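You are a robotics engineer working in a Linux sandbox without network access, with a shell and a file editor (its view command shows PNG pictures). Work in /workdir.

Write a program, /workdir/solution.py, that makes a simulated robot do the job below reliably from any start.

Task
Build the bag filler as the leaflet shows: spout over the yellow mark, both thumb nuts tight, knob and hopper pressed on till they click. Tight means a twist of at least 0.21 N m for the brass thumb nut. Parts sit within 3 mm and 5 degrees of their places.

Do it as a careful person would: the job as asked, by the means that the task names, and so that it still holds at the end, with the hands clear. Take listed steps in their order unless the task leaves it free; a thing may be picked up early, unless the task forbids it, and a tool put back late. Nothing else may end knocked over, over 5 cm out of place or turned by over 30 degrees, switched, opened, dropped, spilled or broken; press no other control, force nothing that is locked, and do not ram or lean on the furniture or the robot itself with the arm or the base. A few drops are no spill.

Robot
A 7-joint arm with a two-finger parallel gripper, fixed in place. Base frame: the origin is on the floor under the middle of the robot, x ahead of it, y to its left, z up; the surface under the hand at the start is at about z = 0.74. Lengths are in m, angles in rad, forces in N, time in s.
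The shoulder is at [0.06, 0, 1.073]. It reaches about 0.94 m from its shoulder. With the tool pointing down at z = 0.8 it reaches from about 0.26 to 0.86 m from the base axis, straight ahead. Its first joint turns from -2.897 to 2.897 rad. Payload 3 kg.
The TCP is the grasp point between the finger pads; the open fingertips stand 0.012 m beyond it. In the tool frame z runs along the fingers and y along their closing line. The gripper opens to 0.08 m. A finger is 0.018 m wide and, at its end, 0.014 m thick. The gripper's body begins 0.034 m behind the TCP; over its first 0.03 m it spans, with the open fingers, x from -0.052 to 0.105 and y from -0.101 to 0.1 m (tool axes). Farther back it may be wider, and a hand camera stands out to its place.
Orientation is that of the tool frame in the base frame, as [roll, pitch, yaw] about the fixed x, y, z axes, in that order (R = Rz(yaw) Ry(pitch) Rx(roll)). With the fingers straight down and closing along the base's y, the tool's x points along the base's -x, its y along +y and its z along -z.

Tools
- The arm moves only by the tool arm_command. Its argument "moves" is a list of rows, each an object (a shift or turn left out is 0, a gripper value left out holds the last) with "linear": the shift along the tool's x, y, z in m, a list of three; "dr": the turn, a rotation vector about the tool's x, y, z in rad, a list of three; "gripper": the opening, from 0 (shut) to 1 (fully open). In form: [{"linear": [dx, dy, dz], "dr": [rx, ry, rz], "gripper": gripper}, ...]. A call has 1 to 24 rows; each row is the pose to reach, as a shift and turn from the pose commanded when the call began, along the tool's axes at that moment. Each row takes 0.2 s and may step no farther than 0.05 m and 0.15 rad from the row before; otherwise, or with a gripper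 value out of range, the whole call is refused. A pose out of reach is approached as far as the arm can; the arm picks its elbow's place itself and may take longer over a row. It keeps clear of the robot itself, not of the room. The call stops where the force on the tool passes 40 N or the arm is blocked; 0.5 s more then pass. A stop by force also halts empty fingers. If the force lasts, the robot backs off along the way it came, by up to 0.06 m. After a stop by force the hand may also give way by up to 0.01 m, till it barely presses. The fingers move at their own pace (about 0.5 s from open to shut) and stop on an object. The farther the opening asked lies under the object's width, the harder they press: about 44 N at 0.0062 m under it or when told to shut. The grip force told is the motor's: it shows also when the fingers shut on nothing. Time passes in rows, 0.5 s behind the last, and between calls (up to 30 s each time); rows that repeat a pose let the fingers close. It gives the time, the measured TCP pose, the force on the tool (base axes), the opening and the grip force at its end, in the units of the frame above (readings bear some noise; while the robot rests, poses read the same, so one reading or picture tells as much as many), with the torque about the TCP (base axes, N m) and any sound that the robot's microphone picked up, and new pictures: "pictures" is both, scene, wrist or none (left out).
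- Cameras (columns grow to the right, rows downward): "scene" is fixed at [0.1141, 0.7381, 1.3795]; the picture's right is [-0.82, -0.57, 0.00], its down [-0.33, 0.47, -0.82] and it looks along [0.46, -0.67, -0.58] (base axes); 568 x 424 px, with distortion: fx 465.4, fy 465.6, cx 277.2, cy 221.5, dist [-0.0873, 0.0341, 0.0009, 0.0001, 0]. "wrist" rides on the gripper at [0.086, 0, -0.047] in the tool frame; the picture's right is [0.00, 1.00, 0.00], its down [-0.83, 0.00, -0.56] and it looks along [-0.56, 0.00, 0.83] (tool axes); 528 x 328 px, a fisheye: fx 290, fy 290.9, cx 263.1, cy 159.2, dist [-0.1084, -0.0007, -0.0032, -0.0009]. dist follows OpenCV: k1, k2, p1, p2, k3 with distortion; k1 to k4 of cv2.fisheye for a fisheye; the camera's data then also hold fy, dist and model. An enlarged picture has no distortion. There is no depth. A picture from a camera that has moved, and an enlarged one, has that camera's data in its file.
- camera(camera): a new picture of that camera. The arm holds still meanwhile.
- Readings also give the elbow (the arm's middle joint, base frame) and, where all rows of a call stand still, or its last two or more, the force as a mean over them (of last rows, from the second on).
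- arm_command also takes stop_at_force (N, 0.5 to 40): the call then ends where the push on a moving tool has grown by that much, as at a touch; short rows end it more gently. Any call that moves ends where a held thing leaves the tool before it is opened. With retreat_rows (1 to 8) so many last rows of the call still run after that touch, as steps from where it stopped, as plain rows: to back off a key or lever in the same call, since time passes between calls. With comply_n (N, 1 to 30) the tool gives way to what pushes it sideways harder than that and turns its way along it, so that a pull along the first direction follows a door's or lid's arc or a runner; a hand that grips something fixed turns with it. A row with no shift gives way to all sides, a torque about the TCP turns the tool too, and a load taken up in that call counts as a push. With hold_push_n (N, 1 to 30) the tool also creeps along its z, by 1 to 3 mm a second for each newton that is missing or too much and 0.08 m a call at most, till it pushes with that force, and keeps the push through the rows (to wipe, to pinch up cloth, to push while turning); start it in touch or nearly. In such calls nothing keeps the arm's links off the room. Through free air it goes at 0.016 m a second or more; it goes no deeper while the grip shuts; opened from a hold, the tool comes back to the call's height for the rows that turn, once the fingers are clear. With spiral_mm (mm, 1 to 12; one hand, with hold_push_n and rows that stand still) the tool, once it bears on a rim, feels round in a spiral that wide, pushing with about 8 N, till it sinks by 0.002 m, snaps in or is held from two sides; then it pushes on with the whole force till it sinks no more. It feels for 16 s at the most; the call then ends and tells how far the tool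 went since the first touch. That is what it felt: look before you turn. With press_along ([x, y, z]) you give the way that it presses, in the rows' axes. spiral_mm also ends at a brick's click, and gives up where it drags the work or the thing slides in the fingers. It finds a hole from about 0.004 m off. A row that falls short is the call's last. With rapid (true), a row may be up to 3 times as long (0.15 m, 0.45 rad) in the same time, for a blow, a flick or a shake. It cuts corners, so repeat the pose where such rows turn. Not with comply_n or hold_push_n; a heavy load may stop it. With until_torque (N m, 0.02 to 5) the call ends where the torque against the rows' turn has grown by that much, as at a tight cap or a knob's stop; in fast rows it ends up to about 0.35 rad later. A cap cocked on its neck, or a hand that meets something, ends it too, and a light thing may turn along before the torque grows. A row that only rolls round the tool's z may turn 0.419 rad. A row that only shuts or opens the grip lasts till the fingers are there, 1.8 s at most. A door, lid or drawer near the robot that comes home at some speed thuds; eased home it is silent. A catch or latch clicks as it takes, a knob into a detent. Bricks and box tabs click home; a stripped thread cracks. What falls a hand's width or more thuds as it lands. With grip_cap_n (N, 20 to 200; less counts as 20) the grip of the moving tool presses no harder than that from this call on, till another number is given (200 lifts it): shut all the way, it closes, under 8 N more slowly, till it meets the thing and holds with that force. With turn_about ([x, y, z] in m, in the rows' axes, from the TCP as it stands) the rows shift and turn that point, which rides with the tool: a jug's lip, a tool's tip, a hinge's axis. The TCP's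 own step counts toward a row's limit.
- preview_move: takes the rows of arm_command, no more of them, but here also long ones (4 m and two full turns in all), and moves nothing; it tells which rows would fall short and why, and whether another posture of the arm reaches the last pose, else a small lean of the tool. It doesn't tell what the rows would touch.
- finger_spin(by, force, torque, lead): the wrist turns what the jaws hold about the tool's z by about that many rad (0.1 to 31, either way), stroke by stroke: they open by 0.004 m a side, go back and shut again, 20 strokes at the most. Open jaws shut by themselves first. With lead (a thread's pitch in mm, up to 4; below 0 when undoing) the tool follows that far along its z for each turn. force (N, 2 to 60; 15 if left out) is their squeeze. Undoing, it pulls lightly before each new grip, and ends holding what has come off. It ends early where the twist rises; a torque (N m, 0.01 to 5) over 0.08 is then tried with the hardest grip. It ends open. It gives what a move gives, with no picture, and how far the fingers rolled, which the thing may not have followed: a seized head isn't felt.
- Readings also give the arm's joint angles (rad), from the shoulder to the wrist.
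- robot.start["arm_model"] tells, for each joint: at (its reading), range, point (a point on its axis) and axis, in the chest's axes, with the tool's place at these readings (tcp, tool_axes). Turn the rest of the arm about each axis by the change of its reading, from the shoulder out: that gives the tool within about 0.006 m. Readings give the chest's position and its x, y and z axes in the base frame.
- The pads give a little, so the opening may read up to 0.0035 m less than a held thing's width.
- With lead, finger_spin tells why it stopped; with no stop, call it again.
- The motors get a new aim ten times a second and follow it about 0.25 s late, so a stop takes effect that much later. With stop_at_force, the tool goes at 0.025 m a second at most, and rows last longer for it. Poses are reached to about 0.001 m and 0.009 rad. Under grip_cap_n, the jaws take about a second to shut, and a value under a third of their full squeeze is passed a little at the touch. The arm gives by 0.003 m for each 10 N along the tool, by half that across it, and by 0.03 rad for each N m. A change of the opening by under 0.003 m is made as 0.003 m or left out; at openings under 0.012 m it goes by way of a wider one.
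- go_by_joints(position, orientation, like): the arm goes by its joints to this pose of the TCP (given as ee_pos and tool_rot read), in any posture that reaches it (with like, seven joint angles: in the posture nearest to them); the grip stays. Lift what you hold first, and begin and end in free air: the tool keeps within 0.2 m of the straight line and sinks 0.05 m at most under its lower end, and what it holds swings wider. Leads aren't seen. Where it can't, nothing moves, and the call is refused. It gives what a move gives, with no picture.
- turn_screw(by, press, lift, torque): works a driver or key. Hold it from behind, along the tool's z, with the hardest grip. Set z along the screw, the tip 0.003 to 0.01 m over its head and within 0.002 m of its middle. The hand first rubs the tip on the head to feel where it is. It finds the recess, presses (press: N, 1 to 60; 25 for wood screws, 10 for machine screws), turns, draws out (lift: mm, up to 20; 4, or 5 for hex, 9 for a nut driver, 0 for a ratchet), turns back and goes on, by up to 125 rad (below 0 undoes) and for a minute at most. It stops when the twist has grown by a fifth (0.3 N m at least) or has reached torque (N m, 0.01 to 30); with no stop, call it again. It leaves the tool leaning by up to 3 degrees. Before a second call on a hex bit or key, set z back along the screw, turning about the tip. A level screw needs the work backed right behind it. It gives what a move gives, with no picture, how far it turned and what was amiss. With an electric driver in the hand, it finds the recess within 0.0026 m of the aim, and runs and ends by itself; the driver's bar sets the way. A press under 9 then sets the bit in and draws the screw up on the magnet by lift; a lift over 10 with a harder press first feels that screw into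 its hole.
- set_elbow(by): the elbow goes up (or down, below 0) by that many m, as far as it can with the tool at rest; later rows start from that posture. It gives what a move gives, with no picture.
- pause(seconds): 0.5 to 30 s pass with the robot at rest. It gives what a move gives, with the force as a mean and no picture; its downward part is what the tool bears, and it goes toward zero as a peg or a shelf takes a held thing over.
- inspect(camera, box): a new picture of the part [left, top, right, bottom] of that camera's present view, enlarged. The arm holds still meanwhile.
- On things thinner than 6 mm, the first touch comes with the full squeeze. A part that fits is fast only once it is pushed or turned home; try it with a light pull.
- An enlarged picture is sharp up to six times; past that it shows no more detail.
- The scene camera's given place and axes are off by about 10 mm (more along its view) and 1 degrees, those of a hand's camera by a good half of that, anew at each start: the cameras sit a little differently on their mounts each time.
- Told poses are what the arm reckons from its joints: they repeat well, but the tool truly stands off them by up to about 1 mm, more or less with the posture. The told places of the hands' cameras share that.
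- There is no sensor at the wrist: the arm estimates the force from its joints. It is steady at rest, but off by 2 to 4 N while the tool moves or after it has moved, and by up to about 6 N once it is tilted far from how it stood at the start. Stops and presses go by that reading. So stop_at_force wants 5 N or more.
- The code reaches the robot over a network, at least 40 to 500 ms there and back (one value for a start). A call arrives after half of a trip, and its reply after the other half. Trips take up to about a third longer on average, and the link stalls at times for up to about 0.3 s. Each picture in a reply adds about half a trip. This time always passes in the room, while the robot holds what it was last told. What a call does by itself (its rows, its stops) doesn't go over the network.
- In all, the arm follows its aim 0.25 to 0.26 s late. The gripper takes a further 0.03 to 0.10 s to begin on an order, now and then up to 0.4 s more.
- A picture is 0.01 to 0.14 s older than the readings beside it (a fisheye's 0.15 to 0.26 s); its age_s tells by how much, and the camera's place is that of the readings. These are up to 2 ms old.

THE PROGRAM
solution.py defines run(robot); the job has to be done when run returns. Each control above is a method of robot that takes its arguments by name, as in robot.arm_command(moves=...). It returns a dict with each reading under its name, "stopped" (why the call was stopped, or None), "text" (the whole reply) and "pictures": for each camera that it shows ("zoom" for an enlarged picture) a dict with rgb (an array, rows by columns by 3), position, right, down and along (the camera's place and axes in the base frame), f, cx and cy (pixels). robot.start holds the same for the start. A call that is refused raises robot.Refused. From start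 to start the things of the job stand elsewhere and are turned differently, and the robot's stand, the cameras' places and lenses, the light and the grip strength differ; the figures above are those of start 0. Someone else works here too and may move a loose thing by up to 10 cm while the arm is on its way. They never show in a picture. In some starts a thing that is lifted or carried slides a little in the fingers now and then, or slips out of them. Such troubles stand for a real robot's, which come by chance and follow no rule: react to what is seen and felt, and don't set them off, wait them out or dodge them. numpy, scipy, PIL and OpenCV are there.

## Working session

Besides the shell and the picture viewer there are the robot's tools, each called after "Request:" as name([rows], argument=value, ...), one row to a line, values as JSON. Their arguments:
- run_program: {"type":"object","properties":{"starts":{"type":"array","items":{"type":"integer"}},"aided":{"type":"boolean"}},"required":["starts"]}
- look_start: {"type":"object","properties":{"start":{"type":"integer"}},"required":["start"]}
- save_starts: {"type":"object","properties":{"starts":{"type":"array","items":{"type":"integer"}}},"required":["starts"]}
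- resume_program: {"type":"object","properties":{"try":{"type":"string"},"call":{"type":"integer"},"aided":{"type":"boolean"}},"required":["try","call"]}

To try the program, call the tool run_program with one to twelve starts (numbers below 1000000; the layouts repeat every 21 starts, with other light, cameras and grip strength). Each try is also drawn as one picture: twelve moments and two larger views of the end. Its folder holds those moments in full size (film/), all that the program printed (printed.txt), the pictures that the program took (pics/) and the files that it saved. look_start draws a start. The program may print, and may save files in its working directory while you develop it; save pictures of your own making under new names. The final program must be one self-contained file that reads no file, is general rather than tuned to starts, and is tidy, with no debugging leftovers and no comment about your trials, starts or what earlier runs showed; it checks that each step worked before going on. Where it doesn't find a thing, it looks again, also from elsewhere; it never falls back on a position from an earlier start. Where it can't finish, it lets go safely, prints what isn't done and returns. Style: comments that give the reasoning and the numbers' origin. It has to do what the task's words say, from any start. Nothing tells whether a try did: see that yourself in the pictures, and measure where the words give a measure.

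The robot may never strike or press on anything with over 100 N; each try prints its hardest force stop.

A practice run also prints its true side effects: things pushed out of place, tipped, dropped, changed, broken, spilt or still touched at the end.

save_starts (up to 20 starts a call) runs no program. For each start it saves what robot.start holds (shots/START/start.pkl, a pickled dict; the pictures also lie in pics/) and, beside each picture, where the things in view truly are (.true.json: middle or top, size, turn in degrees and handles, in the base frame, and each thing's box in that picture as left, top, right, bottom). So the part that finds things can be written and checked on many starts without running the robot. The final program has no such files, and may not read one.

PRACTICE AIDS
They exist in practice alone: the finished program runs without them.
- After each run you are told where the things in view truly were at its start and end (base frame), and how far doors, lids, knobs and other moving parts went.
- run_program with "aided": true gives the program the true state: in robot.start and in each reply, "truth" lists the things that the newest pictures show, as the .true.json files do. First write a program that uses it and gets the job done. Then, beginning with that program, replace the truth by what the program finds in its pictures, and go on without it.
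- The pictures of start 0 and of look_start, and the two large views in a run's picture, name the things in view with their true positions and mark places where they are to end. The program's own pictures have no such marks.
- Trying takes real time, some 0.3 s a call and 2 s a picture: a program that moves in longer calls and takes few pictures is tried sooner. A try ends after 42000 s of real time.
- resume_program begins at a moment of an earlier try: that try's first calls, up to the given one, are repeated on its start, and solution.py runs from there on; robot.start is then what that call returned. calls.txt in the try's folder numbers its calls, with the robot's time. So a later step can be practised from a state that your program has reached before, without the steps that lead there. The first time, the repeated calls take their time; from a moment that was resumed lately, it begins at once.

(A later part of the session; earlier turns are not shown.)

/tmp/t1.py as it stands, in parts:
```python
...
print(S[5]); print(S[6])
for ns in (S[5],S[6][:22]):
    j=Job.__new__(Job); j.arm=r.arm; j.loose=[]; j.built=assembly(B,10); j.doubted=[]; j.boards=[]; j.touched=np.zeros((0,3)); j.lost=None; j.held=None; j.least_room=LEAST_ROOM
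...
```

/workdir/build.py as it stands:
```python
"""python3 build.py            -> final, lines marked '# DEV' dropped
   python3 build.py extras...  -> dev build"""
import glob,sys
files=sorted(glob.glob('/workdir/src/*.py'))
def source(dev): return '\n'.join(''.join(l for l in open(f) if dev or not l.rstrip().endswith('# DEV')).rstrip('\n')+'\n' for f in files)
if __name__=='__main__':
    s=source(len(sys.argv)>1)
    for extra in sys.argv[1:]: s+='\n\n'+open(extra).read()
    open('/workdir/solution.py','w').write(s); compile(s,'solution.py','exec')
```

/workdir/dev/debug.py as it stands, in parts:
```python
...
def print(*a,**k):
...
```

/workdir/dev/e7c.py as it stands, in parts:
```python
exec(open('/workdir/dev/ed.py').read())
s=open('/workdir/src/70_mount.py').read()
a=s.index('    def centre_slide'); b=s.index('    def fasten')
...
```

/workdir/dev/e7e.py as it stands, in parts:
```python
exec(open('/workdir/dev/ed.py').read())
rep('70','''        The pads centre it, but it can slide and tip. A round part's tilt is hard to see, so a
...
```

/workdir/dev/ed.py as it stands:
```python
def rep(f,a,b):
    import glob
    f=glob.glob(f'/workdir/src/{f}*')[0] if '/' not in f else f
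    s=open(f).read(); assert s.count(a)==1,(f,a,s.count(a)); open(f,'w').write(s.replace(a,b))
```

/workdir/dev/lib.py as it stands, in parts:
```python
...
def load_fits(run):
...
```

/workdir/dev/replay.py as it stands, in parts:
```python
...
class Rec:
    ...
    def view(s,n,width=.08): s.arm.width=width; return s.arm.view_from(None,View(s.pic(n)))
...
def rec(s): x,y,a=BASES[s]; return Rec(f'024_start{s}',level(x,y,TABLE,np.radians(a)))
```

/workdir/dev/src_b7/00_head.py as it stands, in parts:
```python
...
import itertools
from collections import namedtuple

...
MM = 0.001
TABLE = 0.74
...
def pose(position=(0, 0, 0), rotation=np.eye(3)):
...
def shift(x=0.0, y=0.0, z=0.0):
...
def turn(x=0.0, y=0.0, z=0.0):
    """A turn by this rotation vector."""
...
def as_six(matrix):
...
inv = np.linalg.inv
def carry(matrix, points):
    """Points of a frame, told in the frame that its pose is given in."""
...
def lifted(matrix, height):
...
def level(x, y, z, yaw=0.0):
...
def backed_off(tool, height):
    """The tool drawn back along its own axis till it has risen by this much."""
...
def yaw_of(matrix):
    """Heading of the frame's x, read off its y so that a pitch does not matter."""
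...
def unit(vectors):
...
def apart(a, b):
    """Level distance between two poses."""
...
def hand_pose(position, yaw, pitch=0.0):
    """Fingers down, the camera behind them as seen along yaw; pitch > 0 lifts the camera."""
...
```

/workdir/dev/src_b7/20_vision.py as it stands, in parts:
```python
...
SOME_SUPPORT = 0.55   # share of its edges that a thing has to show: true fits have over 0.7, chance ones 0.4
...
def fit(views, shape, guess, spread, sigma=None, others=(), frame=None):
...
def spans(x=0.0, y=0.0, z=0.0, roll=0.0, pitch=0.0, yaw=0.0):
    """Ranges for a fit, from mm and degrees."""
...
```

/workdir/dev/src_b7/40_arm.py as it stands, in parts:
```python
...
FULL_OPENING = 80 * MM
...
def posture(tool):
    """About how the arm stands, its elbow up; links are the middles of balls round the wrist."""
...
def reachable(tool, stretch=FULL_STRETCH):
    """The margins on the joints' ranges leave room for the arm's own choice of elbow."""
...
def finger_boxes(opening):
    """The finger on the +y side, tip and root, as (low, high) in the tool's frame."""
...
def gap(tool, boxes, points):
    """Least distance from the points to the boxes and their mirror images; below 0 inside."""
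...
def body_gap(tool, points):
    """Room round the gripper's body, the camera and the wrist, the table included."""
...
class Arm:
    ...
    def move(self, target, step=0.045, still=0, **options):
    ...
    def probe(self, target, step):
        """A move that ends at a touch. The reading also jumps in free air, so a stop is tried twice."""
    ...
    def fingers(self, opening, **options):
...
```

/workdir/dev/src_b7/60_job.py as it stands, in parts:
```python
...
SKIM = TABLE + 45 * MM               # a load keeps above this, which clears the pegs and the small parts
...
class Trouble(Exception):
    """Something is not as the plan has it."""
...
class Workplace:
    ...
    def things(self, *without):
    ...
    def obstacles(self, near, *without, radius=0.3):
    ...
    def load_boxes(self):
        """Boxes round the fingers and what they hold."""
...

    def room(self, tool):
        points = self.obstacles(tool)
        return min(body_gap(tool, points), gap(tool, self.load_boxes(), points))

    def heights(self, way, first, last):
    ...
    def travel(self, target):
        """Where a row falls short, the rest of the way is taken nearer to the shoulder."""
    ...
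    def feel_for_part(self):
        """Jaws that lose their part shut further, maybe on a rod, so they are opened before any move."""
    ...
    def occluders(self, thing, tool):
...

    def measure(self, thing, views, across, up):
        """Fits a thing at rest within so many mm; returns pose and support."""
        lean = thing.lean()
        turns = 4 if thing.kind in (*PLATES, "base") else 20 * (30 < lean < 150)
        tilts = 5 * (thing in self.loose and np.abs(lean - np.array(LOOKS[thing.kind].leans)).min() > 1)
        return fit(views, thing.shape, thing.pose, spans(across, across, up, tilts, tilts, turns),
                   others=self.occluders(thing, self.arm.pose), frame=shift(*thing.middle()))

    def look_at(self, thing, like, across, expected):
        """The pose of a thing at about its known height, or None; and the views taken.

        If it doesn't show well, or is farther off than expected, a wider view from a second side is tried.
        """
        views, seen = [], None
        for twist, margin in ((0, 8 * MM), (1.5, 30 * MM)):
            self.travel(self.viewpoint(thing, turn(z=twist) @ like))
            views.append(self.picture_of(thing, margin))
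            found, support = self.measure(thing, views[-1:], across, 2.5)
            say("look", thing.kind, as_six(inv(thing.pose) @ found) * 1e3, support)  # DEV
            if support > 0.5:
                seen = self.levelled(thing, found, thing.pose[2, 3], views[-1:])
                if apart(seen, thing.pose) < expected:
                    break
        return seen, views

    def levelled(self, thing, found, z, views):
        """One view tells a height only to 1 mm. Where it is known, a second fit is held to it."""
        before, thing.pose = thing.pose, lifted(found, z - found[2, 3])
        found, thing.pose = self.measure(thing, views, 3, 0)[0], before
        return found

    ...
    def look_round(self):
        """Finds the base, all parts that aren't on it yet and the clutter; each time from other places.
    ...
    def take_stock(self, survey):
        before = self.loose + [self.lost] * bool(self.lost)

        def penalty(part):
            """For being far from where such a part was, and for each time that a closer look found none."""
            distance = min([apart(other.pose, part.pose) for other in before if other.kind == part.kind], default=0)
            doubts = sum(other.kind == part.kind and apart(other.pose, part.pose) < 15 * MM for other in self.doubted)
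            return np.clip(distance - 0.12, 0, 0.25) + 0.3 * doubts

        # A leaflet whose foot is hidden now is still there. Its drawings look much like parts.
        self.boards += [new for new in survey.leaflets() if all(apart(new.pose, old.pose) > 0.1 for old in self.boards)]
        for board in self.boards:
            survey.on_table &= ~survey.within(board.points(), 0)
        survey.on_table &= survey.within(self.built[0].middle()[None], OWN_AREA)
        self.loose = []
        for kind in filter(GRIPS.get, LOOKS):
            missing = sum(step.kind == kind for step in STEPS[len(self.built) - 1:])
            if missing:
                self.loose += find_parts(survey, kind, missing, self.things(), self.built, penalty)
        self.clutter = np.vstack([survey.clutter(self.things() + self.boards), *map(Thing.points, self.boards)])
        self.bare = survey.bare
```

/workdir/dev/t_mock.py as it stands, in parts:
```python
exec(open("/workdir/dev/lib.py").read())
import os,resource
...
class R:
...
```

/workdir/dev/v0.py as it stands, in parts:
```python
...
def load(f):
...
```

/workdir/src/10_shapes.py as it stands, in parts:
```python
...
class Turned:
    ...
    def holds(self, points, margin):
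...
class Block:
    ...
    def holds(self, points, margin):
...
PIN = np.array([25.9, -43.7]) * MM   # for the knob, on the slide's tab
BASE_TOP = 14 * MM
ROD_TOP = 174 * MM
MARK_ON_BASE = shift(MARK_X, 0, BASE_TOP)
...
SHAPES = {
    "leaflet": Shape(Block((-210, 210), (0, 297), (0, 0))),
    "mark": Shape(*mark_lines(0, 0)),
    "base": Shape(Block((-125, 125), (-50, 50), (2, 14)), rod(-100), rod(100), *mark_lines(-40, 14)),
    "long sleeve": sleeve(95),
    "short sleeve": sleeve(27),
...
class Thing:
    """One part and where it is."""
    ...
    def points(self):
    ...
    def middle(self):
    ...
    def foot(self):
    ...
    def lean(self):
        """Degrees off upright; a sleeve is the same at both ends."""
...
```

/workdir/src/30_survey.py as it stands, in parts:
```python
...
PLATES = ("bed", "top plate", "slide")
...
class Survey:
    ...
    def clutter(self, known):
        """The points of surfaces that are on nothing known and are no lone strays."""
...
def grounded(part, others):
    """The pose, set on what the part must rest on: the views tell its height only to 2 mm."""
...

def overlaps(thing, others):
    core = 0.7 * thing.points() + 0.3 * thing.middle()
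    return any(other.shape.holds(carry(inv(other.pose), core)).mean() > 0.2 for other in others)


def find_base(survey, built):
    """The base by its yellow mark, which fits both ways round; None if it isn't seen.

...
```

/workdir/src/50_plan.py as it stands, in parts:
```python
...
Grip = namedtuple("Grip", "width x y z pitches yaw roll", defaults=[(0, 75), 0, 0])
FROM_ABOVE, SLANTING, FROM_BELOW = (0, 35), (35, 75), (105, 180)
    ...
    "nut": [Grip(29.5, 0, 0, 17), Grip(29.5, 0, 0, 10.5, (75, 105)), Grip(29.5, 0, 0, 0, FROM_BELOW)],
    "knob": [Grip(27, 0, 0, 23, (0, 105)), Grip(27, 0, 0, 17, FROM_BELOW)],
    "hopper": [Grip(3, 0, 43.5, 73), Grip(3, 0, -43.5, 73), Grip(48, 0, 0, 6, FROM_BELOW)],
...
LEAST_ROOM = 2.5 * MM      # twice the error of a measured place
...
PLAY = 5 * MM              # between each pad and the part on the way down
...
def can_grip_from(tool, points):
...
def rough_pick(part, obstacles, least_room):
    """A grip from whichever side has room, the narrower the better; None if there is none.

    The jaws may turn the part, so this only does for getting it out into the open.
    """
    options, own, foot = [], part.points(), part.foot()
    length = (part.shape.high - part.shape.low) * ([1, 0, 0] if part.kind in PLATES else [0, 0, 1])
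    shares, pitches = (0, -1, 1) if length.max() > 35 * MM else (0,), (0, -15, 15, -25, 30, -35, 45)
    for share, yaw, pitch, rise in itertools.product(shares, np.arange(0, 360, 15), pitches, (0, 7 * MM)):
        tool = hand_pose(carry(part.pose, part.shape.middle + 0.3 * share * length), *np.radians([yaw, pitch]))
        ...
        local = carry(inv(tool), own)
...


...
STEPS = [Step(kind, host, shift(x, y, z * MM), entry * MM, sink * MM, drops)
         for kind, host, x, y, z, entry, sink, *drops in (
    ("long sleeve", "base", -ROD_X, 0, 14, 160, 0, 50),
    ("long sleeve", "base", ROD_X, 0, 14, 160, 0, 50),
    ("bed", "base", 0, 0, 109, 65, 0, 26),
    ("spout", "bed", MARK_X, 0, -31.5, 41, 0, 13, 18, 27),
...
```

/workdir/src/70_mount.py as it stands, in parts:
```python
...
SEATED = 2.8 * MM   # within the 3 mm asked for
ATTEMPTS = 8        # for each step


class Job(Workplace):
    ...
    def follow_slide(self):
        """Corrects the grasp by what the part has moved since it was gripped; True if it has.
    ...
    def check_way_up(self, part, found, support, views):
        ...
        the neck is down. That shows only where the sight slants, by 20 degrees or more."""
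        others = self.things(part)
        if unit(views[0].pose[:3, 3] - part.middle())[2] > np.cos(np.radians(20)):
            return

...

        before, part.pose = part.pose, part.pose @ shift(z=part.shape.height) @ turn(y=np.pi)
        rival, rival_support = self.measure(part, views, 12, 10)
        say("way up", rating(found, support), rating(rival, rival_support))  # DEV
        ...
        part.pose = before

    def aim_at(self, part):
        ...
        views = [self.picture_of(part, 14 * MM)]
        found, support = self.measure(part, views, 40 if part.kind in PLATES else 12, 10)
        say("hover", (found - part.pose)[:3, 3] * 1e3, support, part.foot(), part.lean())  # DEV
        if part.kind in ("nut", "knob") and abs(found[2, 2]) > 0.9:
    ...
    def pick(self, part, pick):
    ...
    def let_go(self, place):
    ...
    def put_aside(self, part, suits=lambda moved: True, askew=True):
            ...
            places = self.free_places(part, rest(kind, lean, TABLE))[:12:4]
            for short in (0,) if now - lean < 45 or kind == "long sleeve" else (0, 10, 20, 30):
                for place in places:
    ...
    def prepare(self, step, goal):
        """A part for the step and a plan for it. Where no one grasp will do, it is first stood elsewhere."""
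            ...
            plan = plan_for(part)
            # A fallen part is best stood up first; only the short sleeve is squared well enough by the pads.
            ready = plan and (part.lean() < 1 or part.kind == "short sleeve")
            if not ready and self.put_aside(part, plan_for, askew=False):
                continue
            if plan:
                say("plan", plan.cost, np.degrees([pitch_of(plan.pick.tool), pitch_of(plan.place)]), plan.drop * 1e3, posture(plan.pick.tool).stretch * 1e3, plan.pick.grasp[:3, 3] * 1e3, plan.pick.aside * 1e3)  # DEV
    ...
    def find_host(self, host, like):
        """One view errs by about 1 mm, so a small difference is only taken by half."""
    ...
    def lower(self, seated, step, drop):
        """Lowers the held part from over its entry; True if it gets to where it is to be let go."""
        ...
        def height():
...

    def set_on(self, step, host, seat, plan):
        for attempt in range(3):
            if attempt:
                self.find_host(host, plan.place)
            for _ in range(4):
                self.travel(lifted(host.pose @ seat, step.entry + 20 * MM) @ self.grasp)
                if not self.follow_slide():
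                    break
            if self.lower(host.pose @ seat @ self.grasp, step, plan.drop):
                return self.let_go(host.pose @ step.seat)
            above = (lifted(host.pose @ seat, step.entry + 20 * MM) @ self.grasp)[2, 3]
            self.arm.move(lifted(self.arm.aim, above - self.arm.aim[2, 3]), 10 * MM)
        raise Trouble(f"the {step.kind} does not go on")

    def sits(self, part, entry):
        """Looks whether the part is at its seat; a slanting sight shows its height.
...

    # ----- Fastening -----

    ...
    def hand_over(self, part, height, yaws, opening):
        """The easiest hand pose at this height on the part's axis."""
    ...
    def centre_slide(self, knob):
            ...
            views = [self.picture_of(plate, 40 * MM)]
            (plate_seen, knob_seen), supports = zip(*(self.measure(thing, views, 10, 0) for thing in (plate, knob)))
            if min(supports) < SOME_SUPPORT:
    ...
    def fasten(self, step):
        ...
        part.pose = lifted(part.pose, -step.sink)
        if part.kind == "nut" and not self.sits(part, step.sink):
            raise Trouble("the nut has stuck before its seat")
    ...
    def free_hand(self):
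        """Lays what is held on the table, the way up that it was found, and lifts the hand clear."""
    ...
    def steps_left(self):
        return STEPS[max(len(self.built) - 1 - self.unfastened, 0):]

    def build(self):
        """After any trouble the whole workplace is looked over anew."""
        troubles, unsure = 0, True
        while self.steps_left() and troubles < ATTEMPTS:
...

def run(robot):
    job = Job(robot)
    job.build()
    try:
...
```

```bash
cd /workdir; cat > /tmp/e2.py <<'EOF'
exec(open('/workdir/dev/ed.py').read())
rep('30','''def overlaps(thing, others):
    core = 0.7 * thing.points() + 0.3 * thing.middle()
    return any(other.shape.holds(carry(inv(other.pose), core)).mean() > 0.2 for other in others)
''','''def overlaps(thing, others):
    """Whether its core lies in another thing, or it would have to be sunk into what it stands on."""
    core = 0.7 * thing.points() + 0.3 * thing.middle()
    sole = np.r_[thing.middle()[:2], thing.foot() + 3 * MM]
    inside = [other.shape.holds(carry(inv(other.pose), np.vstack([sole, core]))) for other in others]
    return any(held[0] or held.mean() > 0.2 for held in inside)
''')
EOF
python3 /tmp/e2.py; sed -i 's/for ns in (S\[5\],S\[6\]\[:22\]):/for ns in (S[6][:22],S[7],S[9]):/' /tmp/t1.py; OMP_NUM_THREADS=1 python3 /tmp/t1.py
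```

```text
[690, 692, 694, 696, 698, 700, 702, 704, 706, 708, 711, 713, 715, 717, 719, 721, 723, 726, 728, 730, 732, 735]
[767, 769, 771, 773, 775, 777, 779, 781, 783, 785, 788, 790, 792, 794, 796, 798, 800, 803, 806, 808, 810, 812, 817, 819, 821, 823, 825, 827, 829, 831, 833, 836, 838, 841, 843, 845, 847, 850, 852, 854, 856, 858, 863, 867, 869, 871, 873, 875, 878, 880, 882, 884, 887, 889, 891, 893, 895, 897, 899, 902, 904, 906, 908, 910]
hopper [ 445.9831 -533.9492  779.    ] [-162.2217  346.9352   39.    ] 0 1.7374053360710682
lid [ 188.5049 -484.7852  756.    ] [ 77.3051 453.4202  16.    ] 0 1.7367021904574882
knob [ 577.6594 -147.268   769.9231] [-49.8116 -45.7796  29.9231] 180 1.439985161199992
    0.74 0 [ 578. -147.  764.] 0.54 0.85
    0.74 0 [ 132. -636.  764.] 0.31 0.56
    0.74 78 [ 580. -151.  766.] 0.49 0.58
    0.74 78 [ 645. -453.  752.] 0.25 0.61
    0.74 78 [ 645. -455.  752.] 0.25 0.55
    0.74 78 [437. -67. 752.] 0.23 0.51
    0.74 78 [ 176. -150.  752.] 0.22 0.52
    0.74 180 [ 578. -147.  770.] 0.54 0.9
23.955873250961304
hopper [ 446.1402 -534.3051  779.    ] [-162.5537  347.138    39.    ] 0 1.7108896409951098
lid [ 188.7133 -484.7696  756.    ] [ 77.1428 453.2885  16.    ] 0 1.6997083974263023
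knob [ 577.5019 -147.1864  769.9088] [-49.6356 -45.7568  29.9088] 180 1.4146968608500023
    0.74 0 [ 578. -147.  764.] 0.5 0.8
    0.74 0 [-103. -383.  764.] 0.2 0.62
    0.74 78 [ 576. -145.  766.] 0.43 0.56
    0.74 78 [ 575. -146.  766.] 0.43 0.65
    0.74 78 [ 646. -454.  752.] 0.23 0.56
    0.74 78 [ 642. -454.  752.] 0.23 0.5
    0.74 78 [-103. -384.  760.] 0.23 0.57
    0.74 78 [-107. -383.  760.] 0.23 0.71
    0.74 78 [436. -66. 752.] 0.23 0.65
    0.74 78 [ 792. -380.  760.] 0.22 0.5
    0.74 78 [ -76. -398.  760.] 0.21 0.63
    0.74 78 [ -70. -400.  760.] 0.21 0.52
    0.74 78 [ 301. -720.  752.] 0.21 0.51
    0.74 180 [ 578. -147.  770.] 0.5 0.91
    0.74 180 [-104. -384.  772.] 0.2 0.7
25.634477615356445
hopper [ 445.8751 -534.0838  779.    ] [-162.2098  347.1074   39.    ] 0 1.7225653200087745
lid [ 188.4868 -484.6364  756.    ] [ 77.4049 453.3083  16.    ] 0 1.7509630903785611
knob [ 577.4673 -147.2237  769.9435] [-49.6285 -45.7064  29.9435] 180 1.4196069287781667
    0.74 0 [ 577. -148.  764.] 0.51 0.8
    0.74 0 [ 132. -636.  756.] 0.29 0.51
    0.74 78 [ 575. -145.  766.] 0.42 0.51
    0.74 78 [ 137. -628.  760.] 0.27 0.52
    0.74 78 [ -86. -382.  752.] 0.24 0.64
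    0.74 78 [438. -67. 752.] 0.23 0.6
    0.74 78 [ 643. -451.  752.] 0.22 0.56
    0.74 78 [ 642. -454.  752.] 0.22 0.51
    0.74 180 [ 577. -147.  770.] 0.5 0.92
24.905080318450928
```

```bash
cd /workdir; cat > /tmp/e3.py <<'EOF'
exec(open('/workdir/dev/ed.py').read())
# 3 droop
rep('60','''    def room(self, tool):
        points = self.obstacles(tool)
        return min(body_gap(tool, points), gap(tool, self.load_boxes(), points))
''','''    def droop(self):
        """A plate gripped off its middle may tip in the fingers: at 30 degrees its far end sinks by about this."""
        return 1.2 * np.hypot(*self.grasp[:2, 3]) if self.held and self.held.kind in PLATES else 0.0

    def room(self, tool):
        points, boxes = self.obstacles(tool), self.load_boxes()
        depths = np.linspace(0, self.droop(), round(self.droop() / 0.025) + 1)
        return min(body_gap(tool, points), *(gap(lifted(tool, -depth), boxes, points) for depth in depths))
''')
# 2 retreat
rep('70','''            for _ in range(4):
                self.travel(lifted(host.pose @ seat, step.entry + 20 * MM) @ self.grasp)
                if not self.follow_slide():
                    break
            if self.lower(host.pose @ seat @ self.grasp, step, plan.drop):
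                return self.let_go(host.pose @ step.seat)
            above = (lifted(host.pose @ seat, step.entry + 20 * MM) @ self.grasp)[2, 3]
            self.arm.move(lifted(self.arm.aim, above - self.arm.aim[2, 3]), 10 * MM)
        raise Trouble(f"the {step.kind} does not go on")
''','''            for _ in range(4):
                self.travel(lifted(host.pose @ seat, step.entry + max(20 * MM, self.droop())) @ self.grasp)
                if not self.follow_slide():
                    break
            seated = host.pose @ seat @ self.grasp
            if self.lower(seated, step, plan.drop) or not self.draw_off(seated[2, 3] + step.entry):
                return self.let_go(host.pose @ step.seat)
        raise Trouble(f"the {step.kind} does not go on")
''')
rep('70','''    def set_on(self, step, host, seat, plan):
''','''    def draw_off(self, entry):
        """Lifts a part that didn't go on well clear of the entry's height; False if it binds on the way.

        A plate may have tipped with one hole on a rod, and would drag the base along on any move aside.
        """
        arm = self.arm
        arm.probe(lifted(arm.aim, entry + 60 * MM - arm.aim[2, 3]), 5 * MM)
        self.feel_for_part()
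        if arm.reply["stopped"]:
            return False
        self.follow_slide()
        return True

    def set_on(self, step, host, seat, plan):
''')
# 5 slide along its rails
rep('60','''    def measure(self, thing, views, across, up):
        """Fits a thing at rest within so many mm; returns pose and support."""
''','''    def measure(self, thing, views, along, across, up):
        """Fits a thing at rest within so many mm; returns pose and support."""
''')
rep('60','''        return fit(views, thing.shape, thing.pose, spans(across, across, up, tilts, tilts, turns),
                   others=self.occluders(thing, self.arm.pose), frame=shift(*thing.middle()))
''','''        return fit(views, thing.shape, thing.pose, spans(along, across, up, tilts, tilts, turns),
                   others=self.occluders(thing, self.arm.pose), frame=level(*thing.middle(), yaw_of(thing.pose)))
''')
rep('60','''        views, seen = [], None
''','''        views, seen = [], None
        along = SLIDE_TRAVEL / MM if thing.kind == "slide" else across
''')
rep('60','self.measure(thing, views[-1:], across, 2.5)','self.measure(thing, views[-1:], along, across, 2.5)')
rep('60','self.measure(thing, views, 3, 0)[0]','self.measure(thing, views, 3, 3, 0)[0]')
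rep('70','self.measure(part, views, 12, 10)','self.measure(part, views, 12, 12, 10)')
rep('70','''        found, support = self.measure(part, views, 40 if part.kind in PLATES else 12, 10)
''','''        reach = 40 if part.kind in PLATES else 12
        found, support = self.measure(part, views, reach, reach, 10)
''')
rep('70','self.measure(thing, views, 10, 0) for thing in (plate, knob)))','self.measure(thing, views, 10, 10, 0) for thing in (plate, knob)))')
rep('10','''BASE_TOP = 14 * MM
''','''SLIDE_TRAVEL = 24 * MM     # from the middle to a short sleeve, and 3 mm for the error of a look
BASE_TOP = 14 * MM
''')
EOF
python3 /tmp/e3.py; grep -n "opening" src/70_mount.py | sed -n 1,40p
```

```text
99:        arm.fingers(pick.opening)
107:            tips = box_corners(finger_boxes(pick.opening)[:1])
114:            arm.fingers(pick.opening)
387:        half_stroke, opening = LAST_JOINT[1] - 0.4, GRIPS["nut"][0].width * MM + 2 * PLAY
389:        arm.fingers(opening)
396:            arm.roll(to - yaw_of(inv(start) @ arm.aim), 0.41, opening)
417:        arm.fingers(opening)
422:    def hand_over(self, part, height, yaws, opening):
428:        return min(filter(reachable, tools), key=lambda tool: strain(tool, opening, obstacles)[0])
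433:        opening = 73 * MM if part.kind == "hopper" else 0.0
434:        tool = self.hand_over(part, part.shape.height + 12 * MM, yaw_of(arm.aim) + np.arange(8) * np.pi / 4, opening)
435:        arm.fingers(opening, grip_cap_n=20)
455:        opening = grip.width * MM + 4 * PLAY
456:        tool = self.hand_over(knob, grip.z * MM, yaw_of(plate.pose) + np.radians([90, -90]), opening)
472:            arm.fingers(opening)
478:                arm.fingers(opening)
```

```bash
cd /workdir; cat > /tmp/e4.py <<'EOF'
exec(open('/workdir/dev/ed.py').read())
s=open('/workdir/src/70_mount.py').read()
a=s.index('    def sits(self, part, entry):'); b=s.index('    # ----- Fastening -----')
s=s[:a]+'''    def seek(self, part, entry):
        """The pose of a part that is at its seat or has caught above or beside it, else None.

        A slanting sight shows its height.
        """
        found, views = self.look_at(part, hand_pose((0, 0, 0), yaw_of(self.arm.aim), -0.3), 8, SEATED)
        if found is not None:
            say("check", as_six(inv(part.pose) @ found) * 1e3)  # DEV
            return found
        rise = min(entry, 40 * MM) / 2
        found, support = fit(views, part.shape, lifted(part.pose, rise), spans(12, 12, rise / MM + 4, 10, 10, 4),
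                             others=self.occluders(part, self.arm.pose))
        say("caught", as_six(inv(part.pose) @ found) * 1e3, support)  # DEV
        return found if support > SOME_SUPPORT else None

    def check_seat(self, part, step):
        """A part at its seat counts as mounted, and one that has caught stays loose. False if it is gone."""
        part.pose = self.mounted(step.host).pose @ step.seat
        found = self.seek(part, step.entry)
        self.loose.remove(part)
        if is_seated(found, part.pose):
            self.built.append(part)
            self.unfastened = step.sink > 0
        elif found is not None:
            part.pose = found
            self.loose.append(part)
            self.clutter = self.clutter[cKDTree(part.points()).query(self.clutter)[0] > 15 * MM]
        return found is not None

    def mounted(self, kind):
        return next(thing for thing in self.built if thing.kind == kind)

    def place(self, step):
        host = self.mounted(step.host)
        for _ in range(3):
            part, plan = self.prepare(step, host.pose @ step.seat)
            seat = inv(host.pose) @ plan.place @ inv(plan.pick.grasp)   # turned as suits the hand
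            self.find_host(host, plan.place)
            self.pick(part, plan.pick)
            self.arm.clicked = False
            try:
                self.set_on(step, host, seat, plan)
            except Trouble:
                # What slips out right over its seat may well have dropped into it.
                if self.held or apart(self.lost.pose, host.pose @ step.seat) > 20 * MM:
                    raise
            if not self.check_seat(part, step):
                self.lost = part
                raise Trouble(f"the {part.kind} is not on its seat")
            if part in self.built:
                return
        raise Trouble(f"the {step.kind} keeps catching")

    def review(self):
        """The survey leaves out the seats, so a part that it misses is sought at its own.

        So are spout and slide until they are covered: they only lie there, and may have been knocked out.
        """
        lying = [thing.kind for thing in self.loose if thing.foot() < SKIM]
        self.built = [thing for thing in self.built if COVERS.get(thing.kind) not in lying]
        step = self.steps_left()[0]
        if not self.unfastened and all(thing.kind != step.kind for thing in self.loose):
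            part = Thing(step.kind, self.mounted(step.host).pose @ step.seat)
            self.loose.append(part)
            for kind in dict.fromkeys(("base", step.host)):
                self.find_host(self.mounted(kind), self.arm.aim)
            self.arm.clicked = False
            self.check_seat(part, step)

'''+s[b:]
open('/workdir/src/70_mount.py','w').write(s)
rep('70','''ATTEMPTS = 8        # for each step
''','''ATTEMPTS = 10       # for each step
COVERS = {"spout": "slide", "slide": "top plate"}


def is_seated(found, seat):
    return found is not None and np.linalg.norm((found - seat)[:3, 3]) < SEATED and found[2, 2] > np.cos(0.07)
''')
rep('70','''if part.kind == "nut" and not self.sits(part, step.sink):''','''if part.kind == "nut" and not is_seated(self.seek(part, step.sink), part.pose):''')
rep('70','''        return STEPS[max(len(self.built) - 1 - self.unfastened, 0):]
''','''        done = Counter(thing.kind for thing in self.built[:len(self.built) - self.unfastened])
        return [step for n, step in enumerate(STEPS)
                if sum(earlier.kind == step.kind for earlier in STEPS[:n]) >= done[step.kind]]
''')
s=open('/workdir/src/70_mount.py').read()
a=s.index('        troubles, unsure = 0, True'); b=s.index('\n\ndef run(robot):')
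s=s[:a]+'''        troubles, unsure = Counter(), True
        while (left := self.steps_left()) and troubles[len(left)] < ATTEMPTS:
            try:
                if unsure:
                    self.free_hand()
                    self.look_round()
                    self.review()
                    unsure = False
                    continue
                if not self.unfastened:
                    self.place(left[0])
                if self.unfastened:
                    self.fasten(left[0])
                self.least_room, self.touched = LEAST_ROOM, self.touched[:0]
            except (Trouble, self.arm.robot.Refused) as trouble:
                print(f"Trouble with the {left[0].kind}: {trouble}.")
                troubles[len(left)] += 1
                unsure = not isinstance(trouble, WrongWayUp)
'''+s[b:]
open('/workdir/src/70_mount.py','w').write(s)
rep('00','from collections import namedtuple','from collections import Counter, namedtuple')
rep('60','''            missing = sum(step.kind == kind for step in STEPS[len(self.built) - 1:])
''','''            missing = sum(step.kind == kind for step in STEPS) - sum(thing.kind == kind for thing in self.built)
''')
# 5 wide jaws
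rep('70','''        opening = grip.width * MM + 4 * PLAY
        tool = self.hand_over(knob, grip.z * MM, yaw_of(plate.pose) + np.radians([90, -90]), opening)
''','''        tool = self.hand_over(knob, grip.z * MM, yaw_of(plate.pose) + np.radians([90, -90]), FULL_OPENING)
''')
rep('70','''            arm.fingers(opening)
            self.travel(lifted(tool, 30 * MM))
''','''            opening = grip.width * MM + 2 * abs(off) + 3 * PLAY
            arm.fingers(opening)
            self.travel(lifted(tool, 30 * MM))
''')
# 6 propped plate
rep('70','''            # A fallen part is best stood up first; only the short sleeve is squared well enough by the pads.
            ready = plan and (part.lean() < 1 or part.kind == "short sleeve")
''','''            # A fallen part is best stood up first; only the short sleeve is squared well enough by the pads.
            # A plate that lies a little above the table may lean on something more than the survey tells.
            propped = part.kind in PLATES and 3 * MM < part.foot() - TABLE < 16 * MM
            ready = plan and not propped and (part.lean() < 1 or part.kind == "short sleeve")
''')
EOF
python3 /tmp/e4.py; python3 build.py; python3 /tmp/lint.py; ls /tmp/lint.py; diff -r src dev/src_b7 | wc -l
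```

```text
unused def run
arg unused edges eye
/tmp/lint.py
273
```

```bash
cd /workdir; python3 - <<'EOF'
exec(open('/workdir/dev/ed.py').read())
rep('70','''            self.arm.clicked = False
            self.check_seat(part, step)
''','''            self.check_seat(part, step)
''')
EOF
export OMP_NUM_THREADS=1; (python3 dev/t_mock.py 22 23 24 25 26 27 > /tmp/m1.txt 2>&1 &) ; timeout 560 python3 dev/t_mock.py 28 31 33 35 37 39 > /tmp/m2.txt 2>&1; sleep 5; cat /tmp/m1.txt /tmp/m2.txt | cut -c1-420
```

```text
Traceback (most recent call last):
  File "/workdir/dev/t_mock.py", line 38, in <module>
    r=R(pickle.load(open(f'/workdir/shots/{s%21}/start.pkl','rb'))); JOB=Job(r); JOB.build()
                                                                                 ~~~~~~~~~^^
  File "/workdir/src/70_mount.py", line 560, in build
    self.place(left[0])
    ~~~~~~~~~~^^^^^^^^^
  File "/workdir/dev/t_mock.py", line 36, in place
    def place(self,step): CUR[0]=step.kind; pl(self,step)
                                            ~~^^^^^^^^^^^
  File "/workdir/src/70_mount.py", line 376, in place
    self.pick(part, plan.pick)
    ~~~~~~~~~^^^^^^^^^^^^^^^^^
  File "/workdir/dev/t_mock.py", line 35, in pick
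    def pick(self,part,plan): CUR[:]=part.kind,plan.width; pk(self,part,plan)
                                                           ~~^^^^^^^^^^^^^^^^
  File "/workdir/src/70_mount.py", line 106, in pick
    self.aim_at(part)
    ~~~~~~~~~~~^^^^^^
  File "/workdir/src/70_mount.py", line 93, in aim_at
    self.check_way_up(part, found, support, views)
    ~~~~~~~~~~~~~~~~~^^^^^^^^^^^^^^^^^^^^^^^^^^^^^
  File "/workdir/src/70_mount.py", line 71, in check_way_up
    if unit(views[0].pose[:3, 3] - part.middle())[2] > np.cos(np.radians(20)):
            ^^^^^^^^^^^^^
AttributeError: 'NoneType' object has no attribute 'pose'
Traceback (most recent call last):
  File "/workdir/dev/t_mock.py", line 38, in <module>
    r=R(pickle.load(open(f'/workdir/shots/{s%21}/start.pkl','rb'))); JOB=Job(r); JOB.build()
                                                                                 ~~~~~~~~~^^
  File "/workdir/src/70_mount.py", line 560, in build
    self.place(left[0])
    ~~~~~~~~~~^^^^^^^^^
  File "/workdir/dev/t_mock.py", line 36, in place
    def place(self,step): CUR[0]=step.kind; pl(self,step)
                                            ~~^^^^^^^^^^^
  File "/workdir/src/70_mount.py", line 376, in place
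    self.pick(part, plan.pick)
    ~~~~~~~~~^^^^^^^^^^^^^^^^^
  File "/workdir/dev/t_mock.py", line 35, in pick
    def pick(self,part,plan): CUR[:]=part.kind,plan.width; pk(self,part,plan)
                                                           ~~^^^^^^^^^^^^^^^^
  File "/workdir/src/70_mount.py", line 106, in pick
    self.aim_at(part)
    ~~~~~~~~~~~^^^^^^
  File "/workdir/src/70_mount.py", line 93, in aim_at
    self.check_way_up(part, found, support, views)
    ~~~~~~~~~~~~~~~~~^^^^^^^^^^^^^^^^^^^^^^^^^^^^^
  File "/workdir/src/70_mount.py", line 71, in check_way_up
    if unit(views[0].pose[:3, 3] - part.middle())[2] > np.cos(np.radians(20)):
            ^^^^^^^^^^^^^
AttributeError: 'NoneType' object has no attribute 'pose'
```

```bash
cd /workdir; python3 - <<'EOF'
exec(open('/workdir/dev/ed.py').read())
rep('70','''        others = self.things(part)
        if unit(views[0].pose[:3, 3] - part.middle())[2] > np.cos(np.radians(20)):
''','''        others, eye = self.things(part), (self.arm.pose @ self.arm.mount)[:3, 3]
        if unit(eye - part.middle())[2] > np.cos(np.radians(20)):
''')
EOF
cat > /tmp/t2.py <<'EOF'
exec(open('/workdir/dev/lib.py').read())
runs=[r.split('/')[-2] for r in sorted(glob.glob('/workdir/runs/02[13]_*/fits.pkl'))]
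for r in runs:
    out=[]
    for i,e in enumerate(load_fits(r)):
        if e['kind']=='knob' and abs(e['spread'][2]-.01)<1e-9 and abs(e['guess'][2,2])>.9:
            v=e['views']; sh=SHAPES['knob']; P=e['guess']; res=[]
            for Q in (P,P@shift(z=sh.height)@turn(y=np.pi)):
                t=Thing('knob',Q); f,s=fit(v,sh,Q,spans(12,12,10),others=e['others'],frame=level(*t.middle(),yaw_of(Q)))
                res.append(s-abs(grounded(Thing('knob',f),e['others'])-f)[2,3]/.025)
            out.append(f"sl{np.degrees(np.arccos(unit(v[0].pose[:3,3]-t.middle())[2])):.0f} z{P[2,3]*1e3:.0f} {res[0]:.2f}/{res[1]:.2f}")
    print(r,out,flush=True)
EOF
export OMP_NUM_THREADS=1; (python3 /tmp/t2.py > /tmp/m1.txt 2>&1 &) ; timeout 570 python3 dev/t_mock.py 22 23 24 25 26 27 28 31 33 35 37 39 > /tmp/m2.txt 2>&1; cat /tmp/m1.txt /tmp/m2.txt | cut -c1-420
```

```text
021_start41 ['sl43 z740 0.87/0.30']
021_start57 ['sl41 z740 0.82/0.17']
021_start60 ['sl41 z740 0.80/0.27']
021_start61 ['sl42 z740 0.74/0.19']
021_start63 ['sl47 z740 0.82/0.23']
021_start64 ['sl41 z740 0.73/0.02']
021_start65 ['sl47 z740 0.76/0.31']
021_start67 ['sl41 z740 0.76/0.18']
021_start68 ['sl57 z740 0.81/0.27']
021_start70 ['sl47 z740 0.03/0.04', 'sl38 z740 0.81/0.24']
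021_start72 ['sl55 z740 0.74/0.21']
021_start73 ['sl39 z740 0.82/0.22']
023_start100 ['sl40 z740 0.95/0.08']
023_start101 ['sl40 z740 0.75/0.19']
023_start102 ['sl39 z740 0.86/0.25']
023_start83 ['sl48 z740 0.75/0.26']
023_start87 ['sl40 z740 0.86/0.27', 'sl45 z740 0.74/0.28']
023_start90 ['sl47 z740 0.80/0.22']
023_start92 ['sl42 z740 0.85/0.18']
023_start95 ['sl48 z740 0.74/0.25']
023_start96 ['sl48 z740 0.75/0.12']
023_start97 ['sl43 z740 0.74/0.11']
023_start98 ['sl51 z740 0.78/0.20']
023_start99 ['sl42 z740 0.84/0.14']
22 lon0/0d36(c3.1 [ 0.  0. 93.] a0) lon0/0d36(c3.1 [-0.  0. 93.] a0) bed20/20(c3.0 [20.  0. 16.] a0) spo30/30d13(c3.0 [ 0.  0. 46.] a0) sho0/0 sho0/0 sli10/10 top25/25(c3.7 [-65.   0.  16.] a5) nut-5/-5 nut-15/-15 kno0/0 view[-0.   0.6 -0.8] view[-0.   0.6 -0.8] view[-0.   0.6 -0.8] hop0/0 lid0/0 | left 0 calls 271 sim 647 gap 0.0023 slide carry 173 [ 12  15  26 120] (np.float64(0.015), 'bed') far 0.711 cpu 68 MB 105
23 lon0/0d36(c3.3 [ 0. -0. 93.] a0) lon0/0d36(c3.1 [ 0.  0. 93.] a0) bed0/0 spo30/30d13(c3.0 [-0.  0. 46.] a0) sho0/0 sho-5/-5 sli0/0 top0/0 nut0/0 nut5/5 kno-5/-5 view[ 0.   0.6 -0.8] view[ 0.   0.6 -0.8] view[ 0.   0.6 -0.8] hop0/0 lid0/0 | left 0 calls 267 sim 633 gap 0.003 long sleeve carry 195 [ 21  14  28 132] (np.float64(0.018), 'long sleeve') far 0.707 cpu 60 MB 106
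24 lon0/0d36(c3.1 [ 0. -0. 93.] a0) lon0/0d36(c3.1 [ 0.  0. 93.] a0) bed0/0 spo-30/-30d13(c2.9 [ 0.  0. 46.] a0) sho0/0 sho0/0 sli0/0 top0/0 nut-10/-10 nut0/0 kno0/0 view[-0.  -0.6 -0.8] view[-0.  -0.6 -0.8] view[-0.  -0.6 -0.8] hop0/0 lid0/0 | left 0 calls 267 sim 638 gap 0.003 long sleeve carry 201 [ 44  29  20 108] (np.float64(0.016), 'slide') far 0.694 cpu 56 MB 106
25 lon0/0d36(c3.1 [ 0. -0. 93.] a0) lon0/0d36(c3.1 [-0.  0. 93.] a0) bed20/20(c3.9 [20.  0. 16.] a0) spo-30/-30d13(c3.0 [ 0. -0. 46.] a0) sho-5/-5 sho-10/-10 ASIDE-hop[-0. -0. -0.] sli-5/-5 top0/0 nut0/0 nut-5/-5 kno0/0 view[-0.   0.6 -0.8] view[-0.   0.6 -0.8] view[-0.   0.6 -0.8] hop0/0 lid0/0 | left 0 calls 282 sim 659 gap 0.0028 bed carry 208 [ 27  17  31 133] (np.float64(0.015), 'bed') far 0.667 cpu 85 MB 106
26 lon0/0d36(c3.1 [-0.  0. 93.] a0) lon0/0d36(c3.1 [-0.  0. 93.] a0) bed10/10d25(c4.5 [65. -0. 15.] a0) spo-30/-30d13(c3.0 [-0.  0. 46.] a0) sho-5/-5 sho-15/75(c4.3 [ 5.  0. 22.] a0) sli0/0(c1.1 [-30.  -0.  27.] a5) top0/0 nut-10/-10 nut-5/-5 kno-15/-15 view[ 0.   0.6 -0.8] view[ 0.   0.6 -0.8] view[ 0.   0.6 -0.8] hop0/0 lid0/0 | left 0 calls 266 sim 633 gap 0.0026 bed carry 184 [ 11  14  23 136] (np.float64(0.018),
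27 lon-10/-10d36(c3.8 [-0.  0. 93.] a0) lon0/0d36(c3.1 [-0.  0. 93.] a0) bed0/0 spo-30/-30d13(c3.0 [ 0.  0. 46.] a0) sho0/0 sho40/40 sli5/5 top20/20 nut0/0 nut5/5 kno-5/-5 view[ 0.   0.6 -0.8] view[ 0.   0.6 -0.8] view[ 0.   0.6 -0.8] hop0/0 lid0/0 | left 0 calls 268 sim 640 gap 0.0029 long sleeve carry 197 [ 13  12  29 143] (np.float64(0.018), 'hopper') far 0.709 cpu 75 MB 107
28 lon0/0d36(c3.1 [-0.  0. 93.] a0) lon0/0d36(c3.1 [ 0.  0. 93.] a0) bed15/15 spo35/35d13(c3.0 [ 0.  0. 46.] a0) sho0/0 sho0/0 sli10/10 top0/0 nut-5/-5 nut0/0 kno-10/-10 view[-0.   0.6 -0.8] view[-0.   0.6 -0.8] view[-0.   0.6 -0.8] hop0/0 lid0/0 | left 0 calls 270 sim 639 gap 0.003 long sleeve carry 196 [ 11  16  25 144] (np.float64(0.018), 'hopper') far 0.678 cpu 78 MB 108
```

```bash
cd /workdir; cat > /tmp/t3.py <<'EOF'
exec(open('/workdir/dev/replay.py').read())
r=rec(129); sh=SHAPES['knob']
for n in (741,):
    v=[r.view(n,.037)]; res=[]
    P=level(.459,-.344,TABLE)
    for Q in (P,P@shift(z=sh.height)@turn(y=np.pi)):
        t=Thing('knob',Q); f,s=fit(v,sh,Q,spans(12,12,10),frame=level(*t.middle(),yaw_of(Q)))
        res.append(s-abs(grounded(Thing('knob',f),[])-f)[2,3]/.025)
    print(n,f"sl{np.degrees(np.arccos(unit(v[0].pose[:3,3]-t.middle())[2])):.0f}",res)
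EOF
cat > /tmp/t4.py <<'EOF'
src=open('/workdir/dev/t_fall.py').read().split("rng=np")[0]; exec(src)
w=pickle.load(open('/tmp/s129_767.pkl','rb'))
r=R(pickle.load(open(f'/workdir/shots/129/start.pkl','rb'))); JOB=j=Job(r); j.clutter,j.bare=w['clutter'],w['bare']; j.surveys=1
j.built=[Thing(*t) for t in w['built']]; j.loose=[Thing(*t) for t in w['loose']]; t0=time.time()
for att in range(3):
    try:
        if att: j.free_hand()
        j.place(STEPS[10]); res='ok'; break
    except Trouble as e: res=str(e); OUT.append('T:'+res[-12:])
print(' '.join(OUT),res,'gap',r.worst[0],'cpu',round(time.time()-t0),flush=True)
EOF
export OMP_NUM_THREADS=1; (timeout 500 python3 dev/t_fall.py 1 4 knob > /tmp/m1.txt 2>&1 &) ; python3 /tmp/t3.py; timeout 500 python3 /tmp/t4.py; sleep 100; cat /tmp/m1.txt
```

```text
741 sl42 [np.float64(0.1398934188057145), np.float64(0.6053262569813136)]
T:rip the knob T:rip the knob T:rip the knob there is no way to grip the knob gap 0.2354 cpu 310
27 knob 78 r0.56 b0.09 ROUGH p-25 w34 T:o be gripped A-kno(78>0+10 p-23/46) PLAN0/0 ok gap 0.0039 cpu 24
28 knob 180 r0.65 b0.21 A-kno(180>180+0 p30/30) A-kno(180>180+0 p35/35) A-kno(180>180+0 p35/35) A-kno(180>180+0 p35/35) A-kno(180>180+0 p35/35) A-kno(180>180+0 p35/35) ROUGH p-0 w27 T:o be gripped A-kno(180>180+0 p35/35) A-kno(180>180+0 p35/35) A-kno(180>180+0 p35/35) A-kno(180>180+0 p35/35) A-kno(180>180+0 p35/35) A-kno(180>180+0 p35/35) ROUGH p-0 w27 T:o be gripped A-kno(180>180+0 p35/35) A-kno(180>180+0 p35/35) A-kno(180>180+0 p35/35) A-kno(180>180+0 p35/35) A-kno(180>180+0 p35/35) A-kno(180>180+0 p35/35) ROUGH p-0 w27 T:o be gripped the knob lay too awkwardly to be gripped gap 0.0099 cpu 309
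39 knob 78 r0.60 b0.14 A-kno(78>0+10 p43/-25) PLAN0/0 ok gap 0.0058 cpu 7
```

```bash
cd /workdir; pkill -f t_fall; cat > /tmp/t5.py <<'EOF'
src=open('/workdir/dev/t_fall.py').read().split("rng=np")[0]; exec(src)
w=pickle.load(open('/tmp/s129_767.pkl','rb'))
r=R(pickle.load(open(f'/workdir/shots/129/start.pkl','rb'))); JOB=j=Job(r); j.clutter,j.bare=w['clutter'],w['bare']; j.surveys=1
j.built=[Thing(*t) for t in w['built']]; j.loose=[Thing(*t) for t in w['loose']]; B=j.built[0].pose
k=[t for t in j.loose if t.kind=='knob'][0]; ob=j.obstacles(k.pose,k); own=k.points()
c=carry(inv(B),j.clutter)*1e3; print(np.round(c[(abs(c[:,0])<200)&(abs(c[:,1])<200)][::5]).astype(int).tolist())
for yaw,pitch in ((90,-20),(90,-25),(270,20),(270,30),(270,40),(270,45),(255,40),(285,40),(240,40)):
    for yy in (yaw,):
        tool=hand_pose(carry(k.pose,[0,0,15*MM]),yaw_of(B)+np.radians(yy),np.radians(pitch))
        way=[tool,backed_off(tool, 20 * MM), backed_off(tool, 45 * MM), lifted(tool, 45 * MM), lifted(tool, 90 * MM)]
        print(yy,pitch,np.round(carry(inv(B),carry(tool,[0,0,-.1]))*1e3),reachable(tool),can_grip_from(tool,own),[(round(body_gap(t,ob)*1e3),round(gap(t,finger_boxes(.037),ob[ob[:,2]>k.foot()+MM])*1e3)) for t in way])
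EOF
OMP_NUM_THREADS=1 python3 /tmp/t5.py
```

```text
[]
90 -20 [-50. -80. 125.] False False [(-13, 27), (-9, 34), (-8, 24), (-22, 17), (6, 5)]
90 -25 [-50. -88. 121.] False False [(-9, 26), (-3, 35), (0, 27), (-17, 19), (7, 5)]
270 20 [-50. -80. 125.] True True [(-22, 27), (-19, 34), (-19, 24), (-22, 17), (6, 5)]
270 30 [-50. -96. 117.] True True [(-22, 26), (-19, 37), (-13, 33), (-19, 20), (8, 4)]
270 40 [ -50. -110.  107.] True True [(-19, 25), (-15, 41), (10, 46), (-15, 18), (11, 3)]
270 45 [ -50. -116.  101.] True True [(-18, 25), (-6, 43), (23, 53), (-9, 18), (12, 3)]
255 40 [ -66. -108.  107.] True True [(-21, 21), (-15, 32), (7, 44), (-15, 15), (8, -3)]
285 40 [ -33. -108.  107.] True True [(-22, 33), (-15, 41), (5, 33), (-23, 13), (-2, -3)]
240 40 [ -82. -101.  107.] True True [(-21, 13), (-14, 23), (4, 32), (-14, 5), (-4, -6)]
```

```bash
cd /workdir; cat > /tmp/t6.py <<'EOF'
src=open('/workdir/dev/t_fall.py').read().split("rng=np")[0]; exec(src)
w=pickle.load(open('/tmp/s129_767.pkl','rb'))
r=R(pickle.load(open(f'/workdir/shots/129/start.pkl','rb'))); JOB=j=Job(r); j.clutter,j.bare=w['clutter'],w['bare']; j.surveys=1
j.built=[Thing(*t) for t in w['built']]; j.loose=[Thing(*t) for t in w['loose']]; B=j.built[0].pose
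k=[t for t in j.loose if t.kind=='knob'][0]; ob=j.obstacles(k.pose,k); own=k.points()
for yaw in (255,270,285):
  for pitch in (55,60,65,70,75,80):
    for rise in (0,7,14):
        tool=hand_pose(k.middle()+[0,0,rise*MM],yaw_of(B)+np.radians(yaw),np.radians(pitch))
        way=[tool,backed_off(tool, 20 * MM), backed_off(tool, 45 * MM), lifted(tool, 45 * MM), lifted(tool, 90 * MM)]
        g=[(round(body_gap(t,ob)*1e3),round(gap(t,finger_boxes(.035),ob[ob[:,2]>k.foot()+MM])*1e3)) for t in way]
        if np.min(g)>-4: print(yaw,pitch,rise,reachable(tool),can_grip_from(tool,own),np.round(posture(tool)[:3],2),g)
EOF
OMP_NUM_THREADS=1 python3 /tmp/t6.py
```

```text
255 60 0 True True [ 0.61  1.49 -1.08] [(-1, 22), (22, 48), (47, 77), (6, 20), (17, -2)]
255 60 7 True True [ 0.61  1.49 -1.08] [(-3, 21), (27, 48), (54, 75), (9, 15), (21, -2)]
255 65 0 True True [ 0.63  1.61 -1.14] [(-3, 22), (17, 56), (42, 93), (13, 21), (20, -2)]
255 65 7 True True [ 0.62  1.61 -1.14] [(2, 22), (24, 55), (49, 91), (15, 16), (23, -2)]
255 65 14 True True [ 0.62  1.62 -1.14] [(3, 22), (31, 56), (56, 90), (18, 10), (26, 1)]
255 70 7 True False [ 0.64  1.74 -1.21] [(0, 22), (20, 67), (45, 117), (21, 17), (25, -2)]
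255 70 14 True True [ 0.63  1.75 -1.21] [(7, 22), (27, 63), (52, 116), (23, 11), (28, 1)]
270 60 0 True True [ 0.57  1.23 -1.24] [(1, 26), (22, 57), (47, 79), (8, 17), (17, 4)]
270 60 7 True True [ 0.57  1.24 -1.24] [(-1, 25), (29, 54), (54, 75), (4, 17), (21, 4)]
270 60 14 True True [ 0.57  1.25 -1.24] [(-2, 26), (35, 52), (61, 71), (4, 16), (24, 8)]
270 65 0 True True [ 0.58  1.34 -1.28] [(-3, 26), (17, 64), (42, 92), (12, 17), (18, 4)]
270 65 7 True True [ 0.58  1.35 -1.28] [(4, 26), (24, 62), (49, 88), (8, 17), (21, 5)]
270 65 14 True True [ 0.58  1.36 -1.28] [(7, 26), (31, 60), (56, 85), (8, 17), (24, 8)]
270 70 7 True True [ 0.59  1.47 -1.33] [(-1, 26), (20, 74), (45, 111), (12, 17), (22, 5)]
270 70 14 True True [ 0.59  1.48 -1.33] [(6, 26), (27, 71), (52, 109), (11, 16), (24, 8)]
285 60 0 True True [ 0.53  0.92 -1.37] [(-1, 33), (22, 53), (47, 67), (-3, 12), (-3, -3)]
285 65 0 True True [ 0.54  1.01 -1.4 ] [(-3, 33), (17, 60), (42, 79), (2, 12), (-3, -2)]
```

```bash
cd /workdir; python3 - <<'EOF'
exec(open('/workdir/dev/ed.py').read())
rep('50','Grip(27, 0, 0, 17, FROM_BELOW)','Grip(27, 0, 0, 14, FROM_BELOW)')
rep('50','''    shares, pitches = (0, -1, 1) if length.max() > 35 * MM else (0,), (0, -15, 15, -25, 30, -35, 45)
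''','''    shares, pitches = (0, -1, 1) if length.max() > 35 * MM else (0,), (0, -15, 15, -25, 30, -35, 45, 55, 65)
''')
rep('70','''else (0, 10, 20, 30):''','''else (0, 10, 20, 30, 40):''')
EOF
export OMP_NUM_THREADS=1; (timeout 560 python3 dev/t_fall.py 1 5 knob > /tmp/m1.txt 2>&1 &) ; timeout 500 python3 /tmp/t4.py; sleep 150; cut -c1-300 /tmp/m1.txt
```

```text
T:rip the knob ROUGH p65 w26 T:o be gripped A-kno(180>78+40 p40/-22) A-kno(78>0+10 p43/-26) PLAN0/0 ok gap 0.0016 cpu 282
27 knob 78 r0.56 b0.09 ROUGH p-25 w34 T:o be gripped A-kno(78>0+10 p-23/46) PLAN0/0 ok gap 0.0039 cpu 18
28 knob 180 r0.65 b0.21 A-kno(180>78+40 p-20/42) A-kno(78>0+10 p43/-25) PLAN0/0 ok gap 0.0058 cpu 95
39 knob 78 r0.60 b0.14 A-kno(78>0+10 p43/-25) PLAN0/0 ok gap 0.0058 cpu 7
25 knob 180 r0.64 b0.27 A-hop(0>0+0 p-0/-0) A-kno(180>78+40 p40/-22) A-kno(78>0+10 p43/-25) PLAN0/0 ok gap 0.0058 cpu 112
35 knob 78 r0.73 b0.08 ROUGH p-15 w33 T:o be gripped A-kno(78>0+10 p43/-25) PLAN0/0 ok gap 0.0033 cpu 14
```

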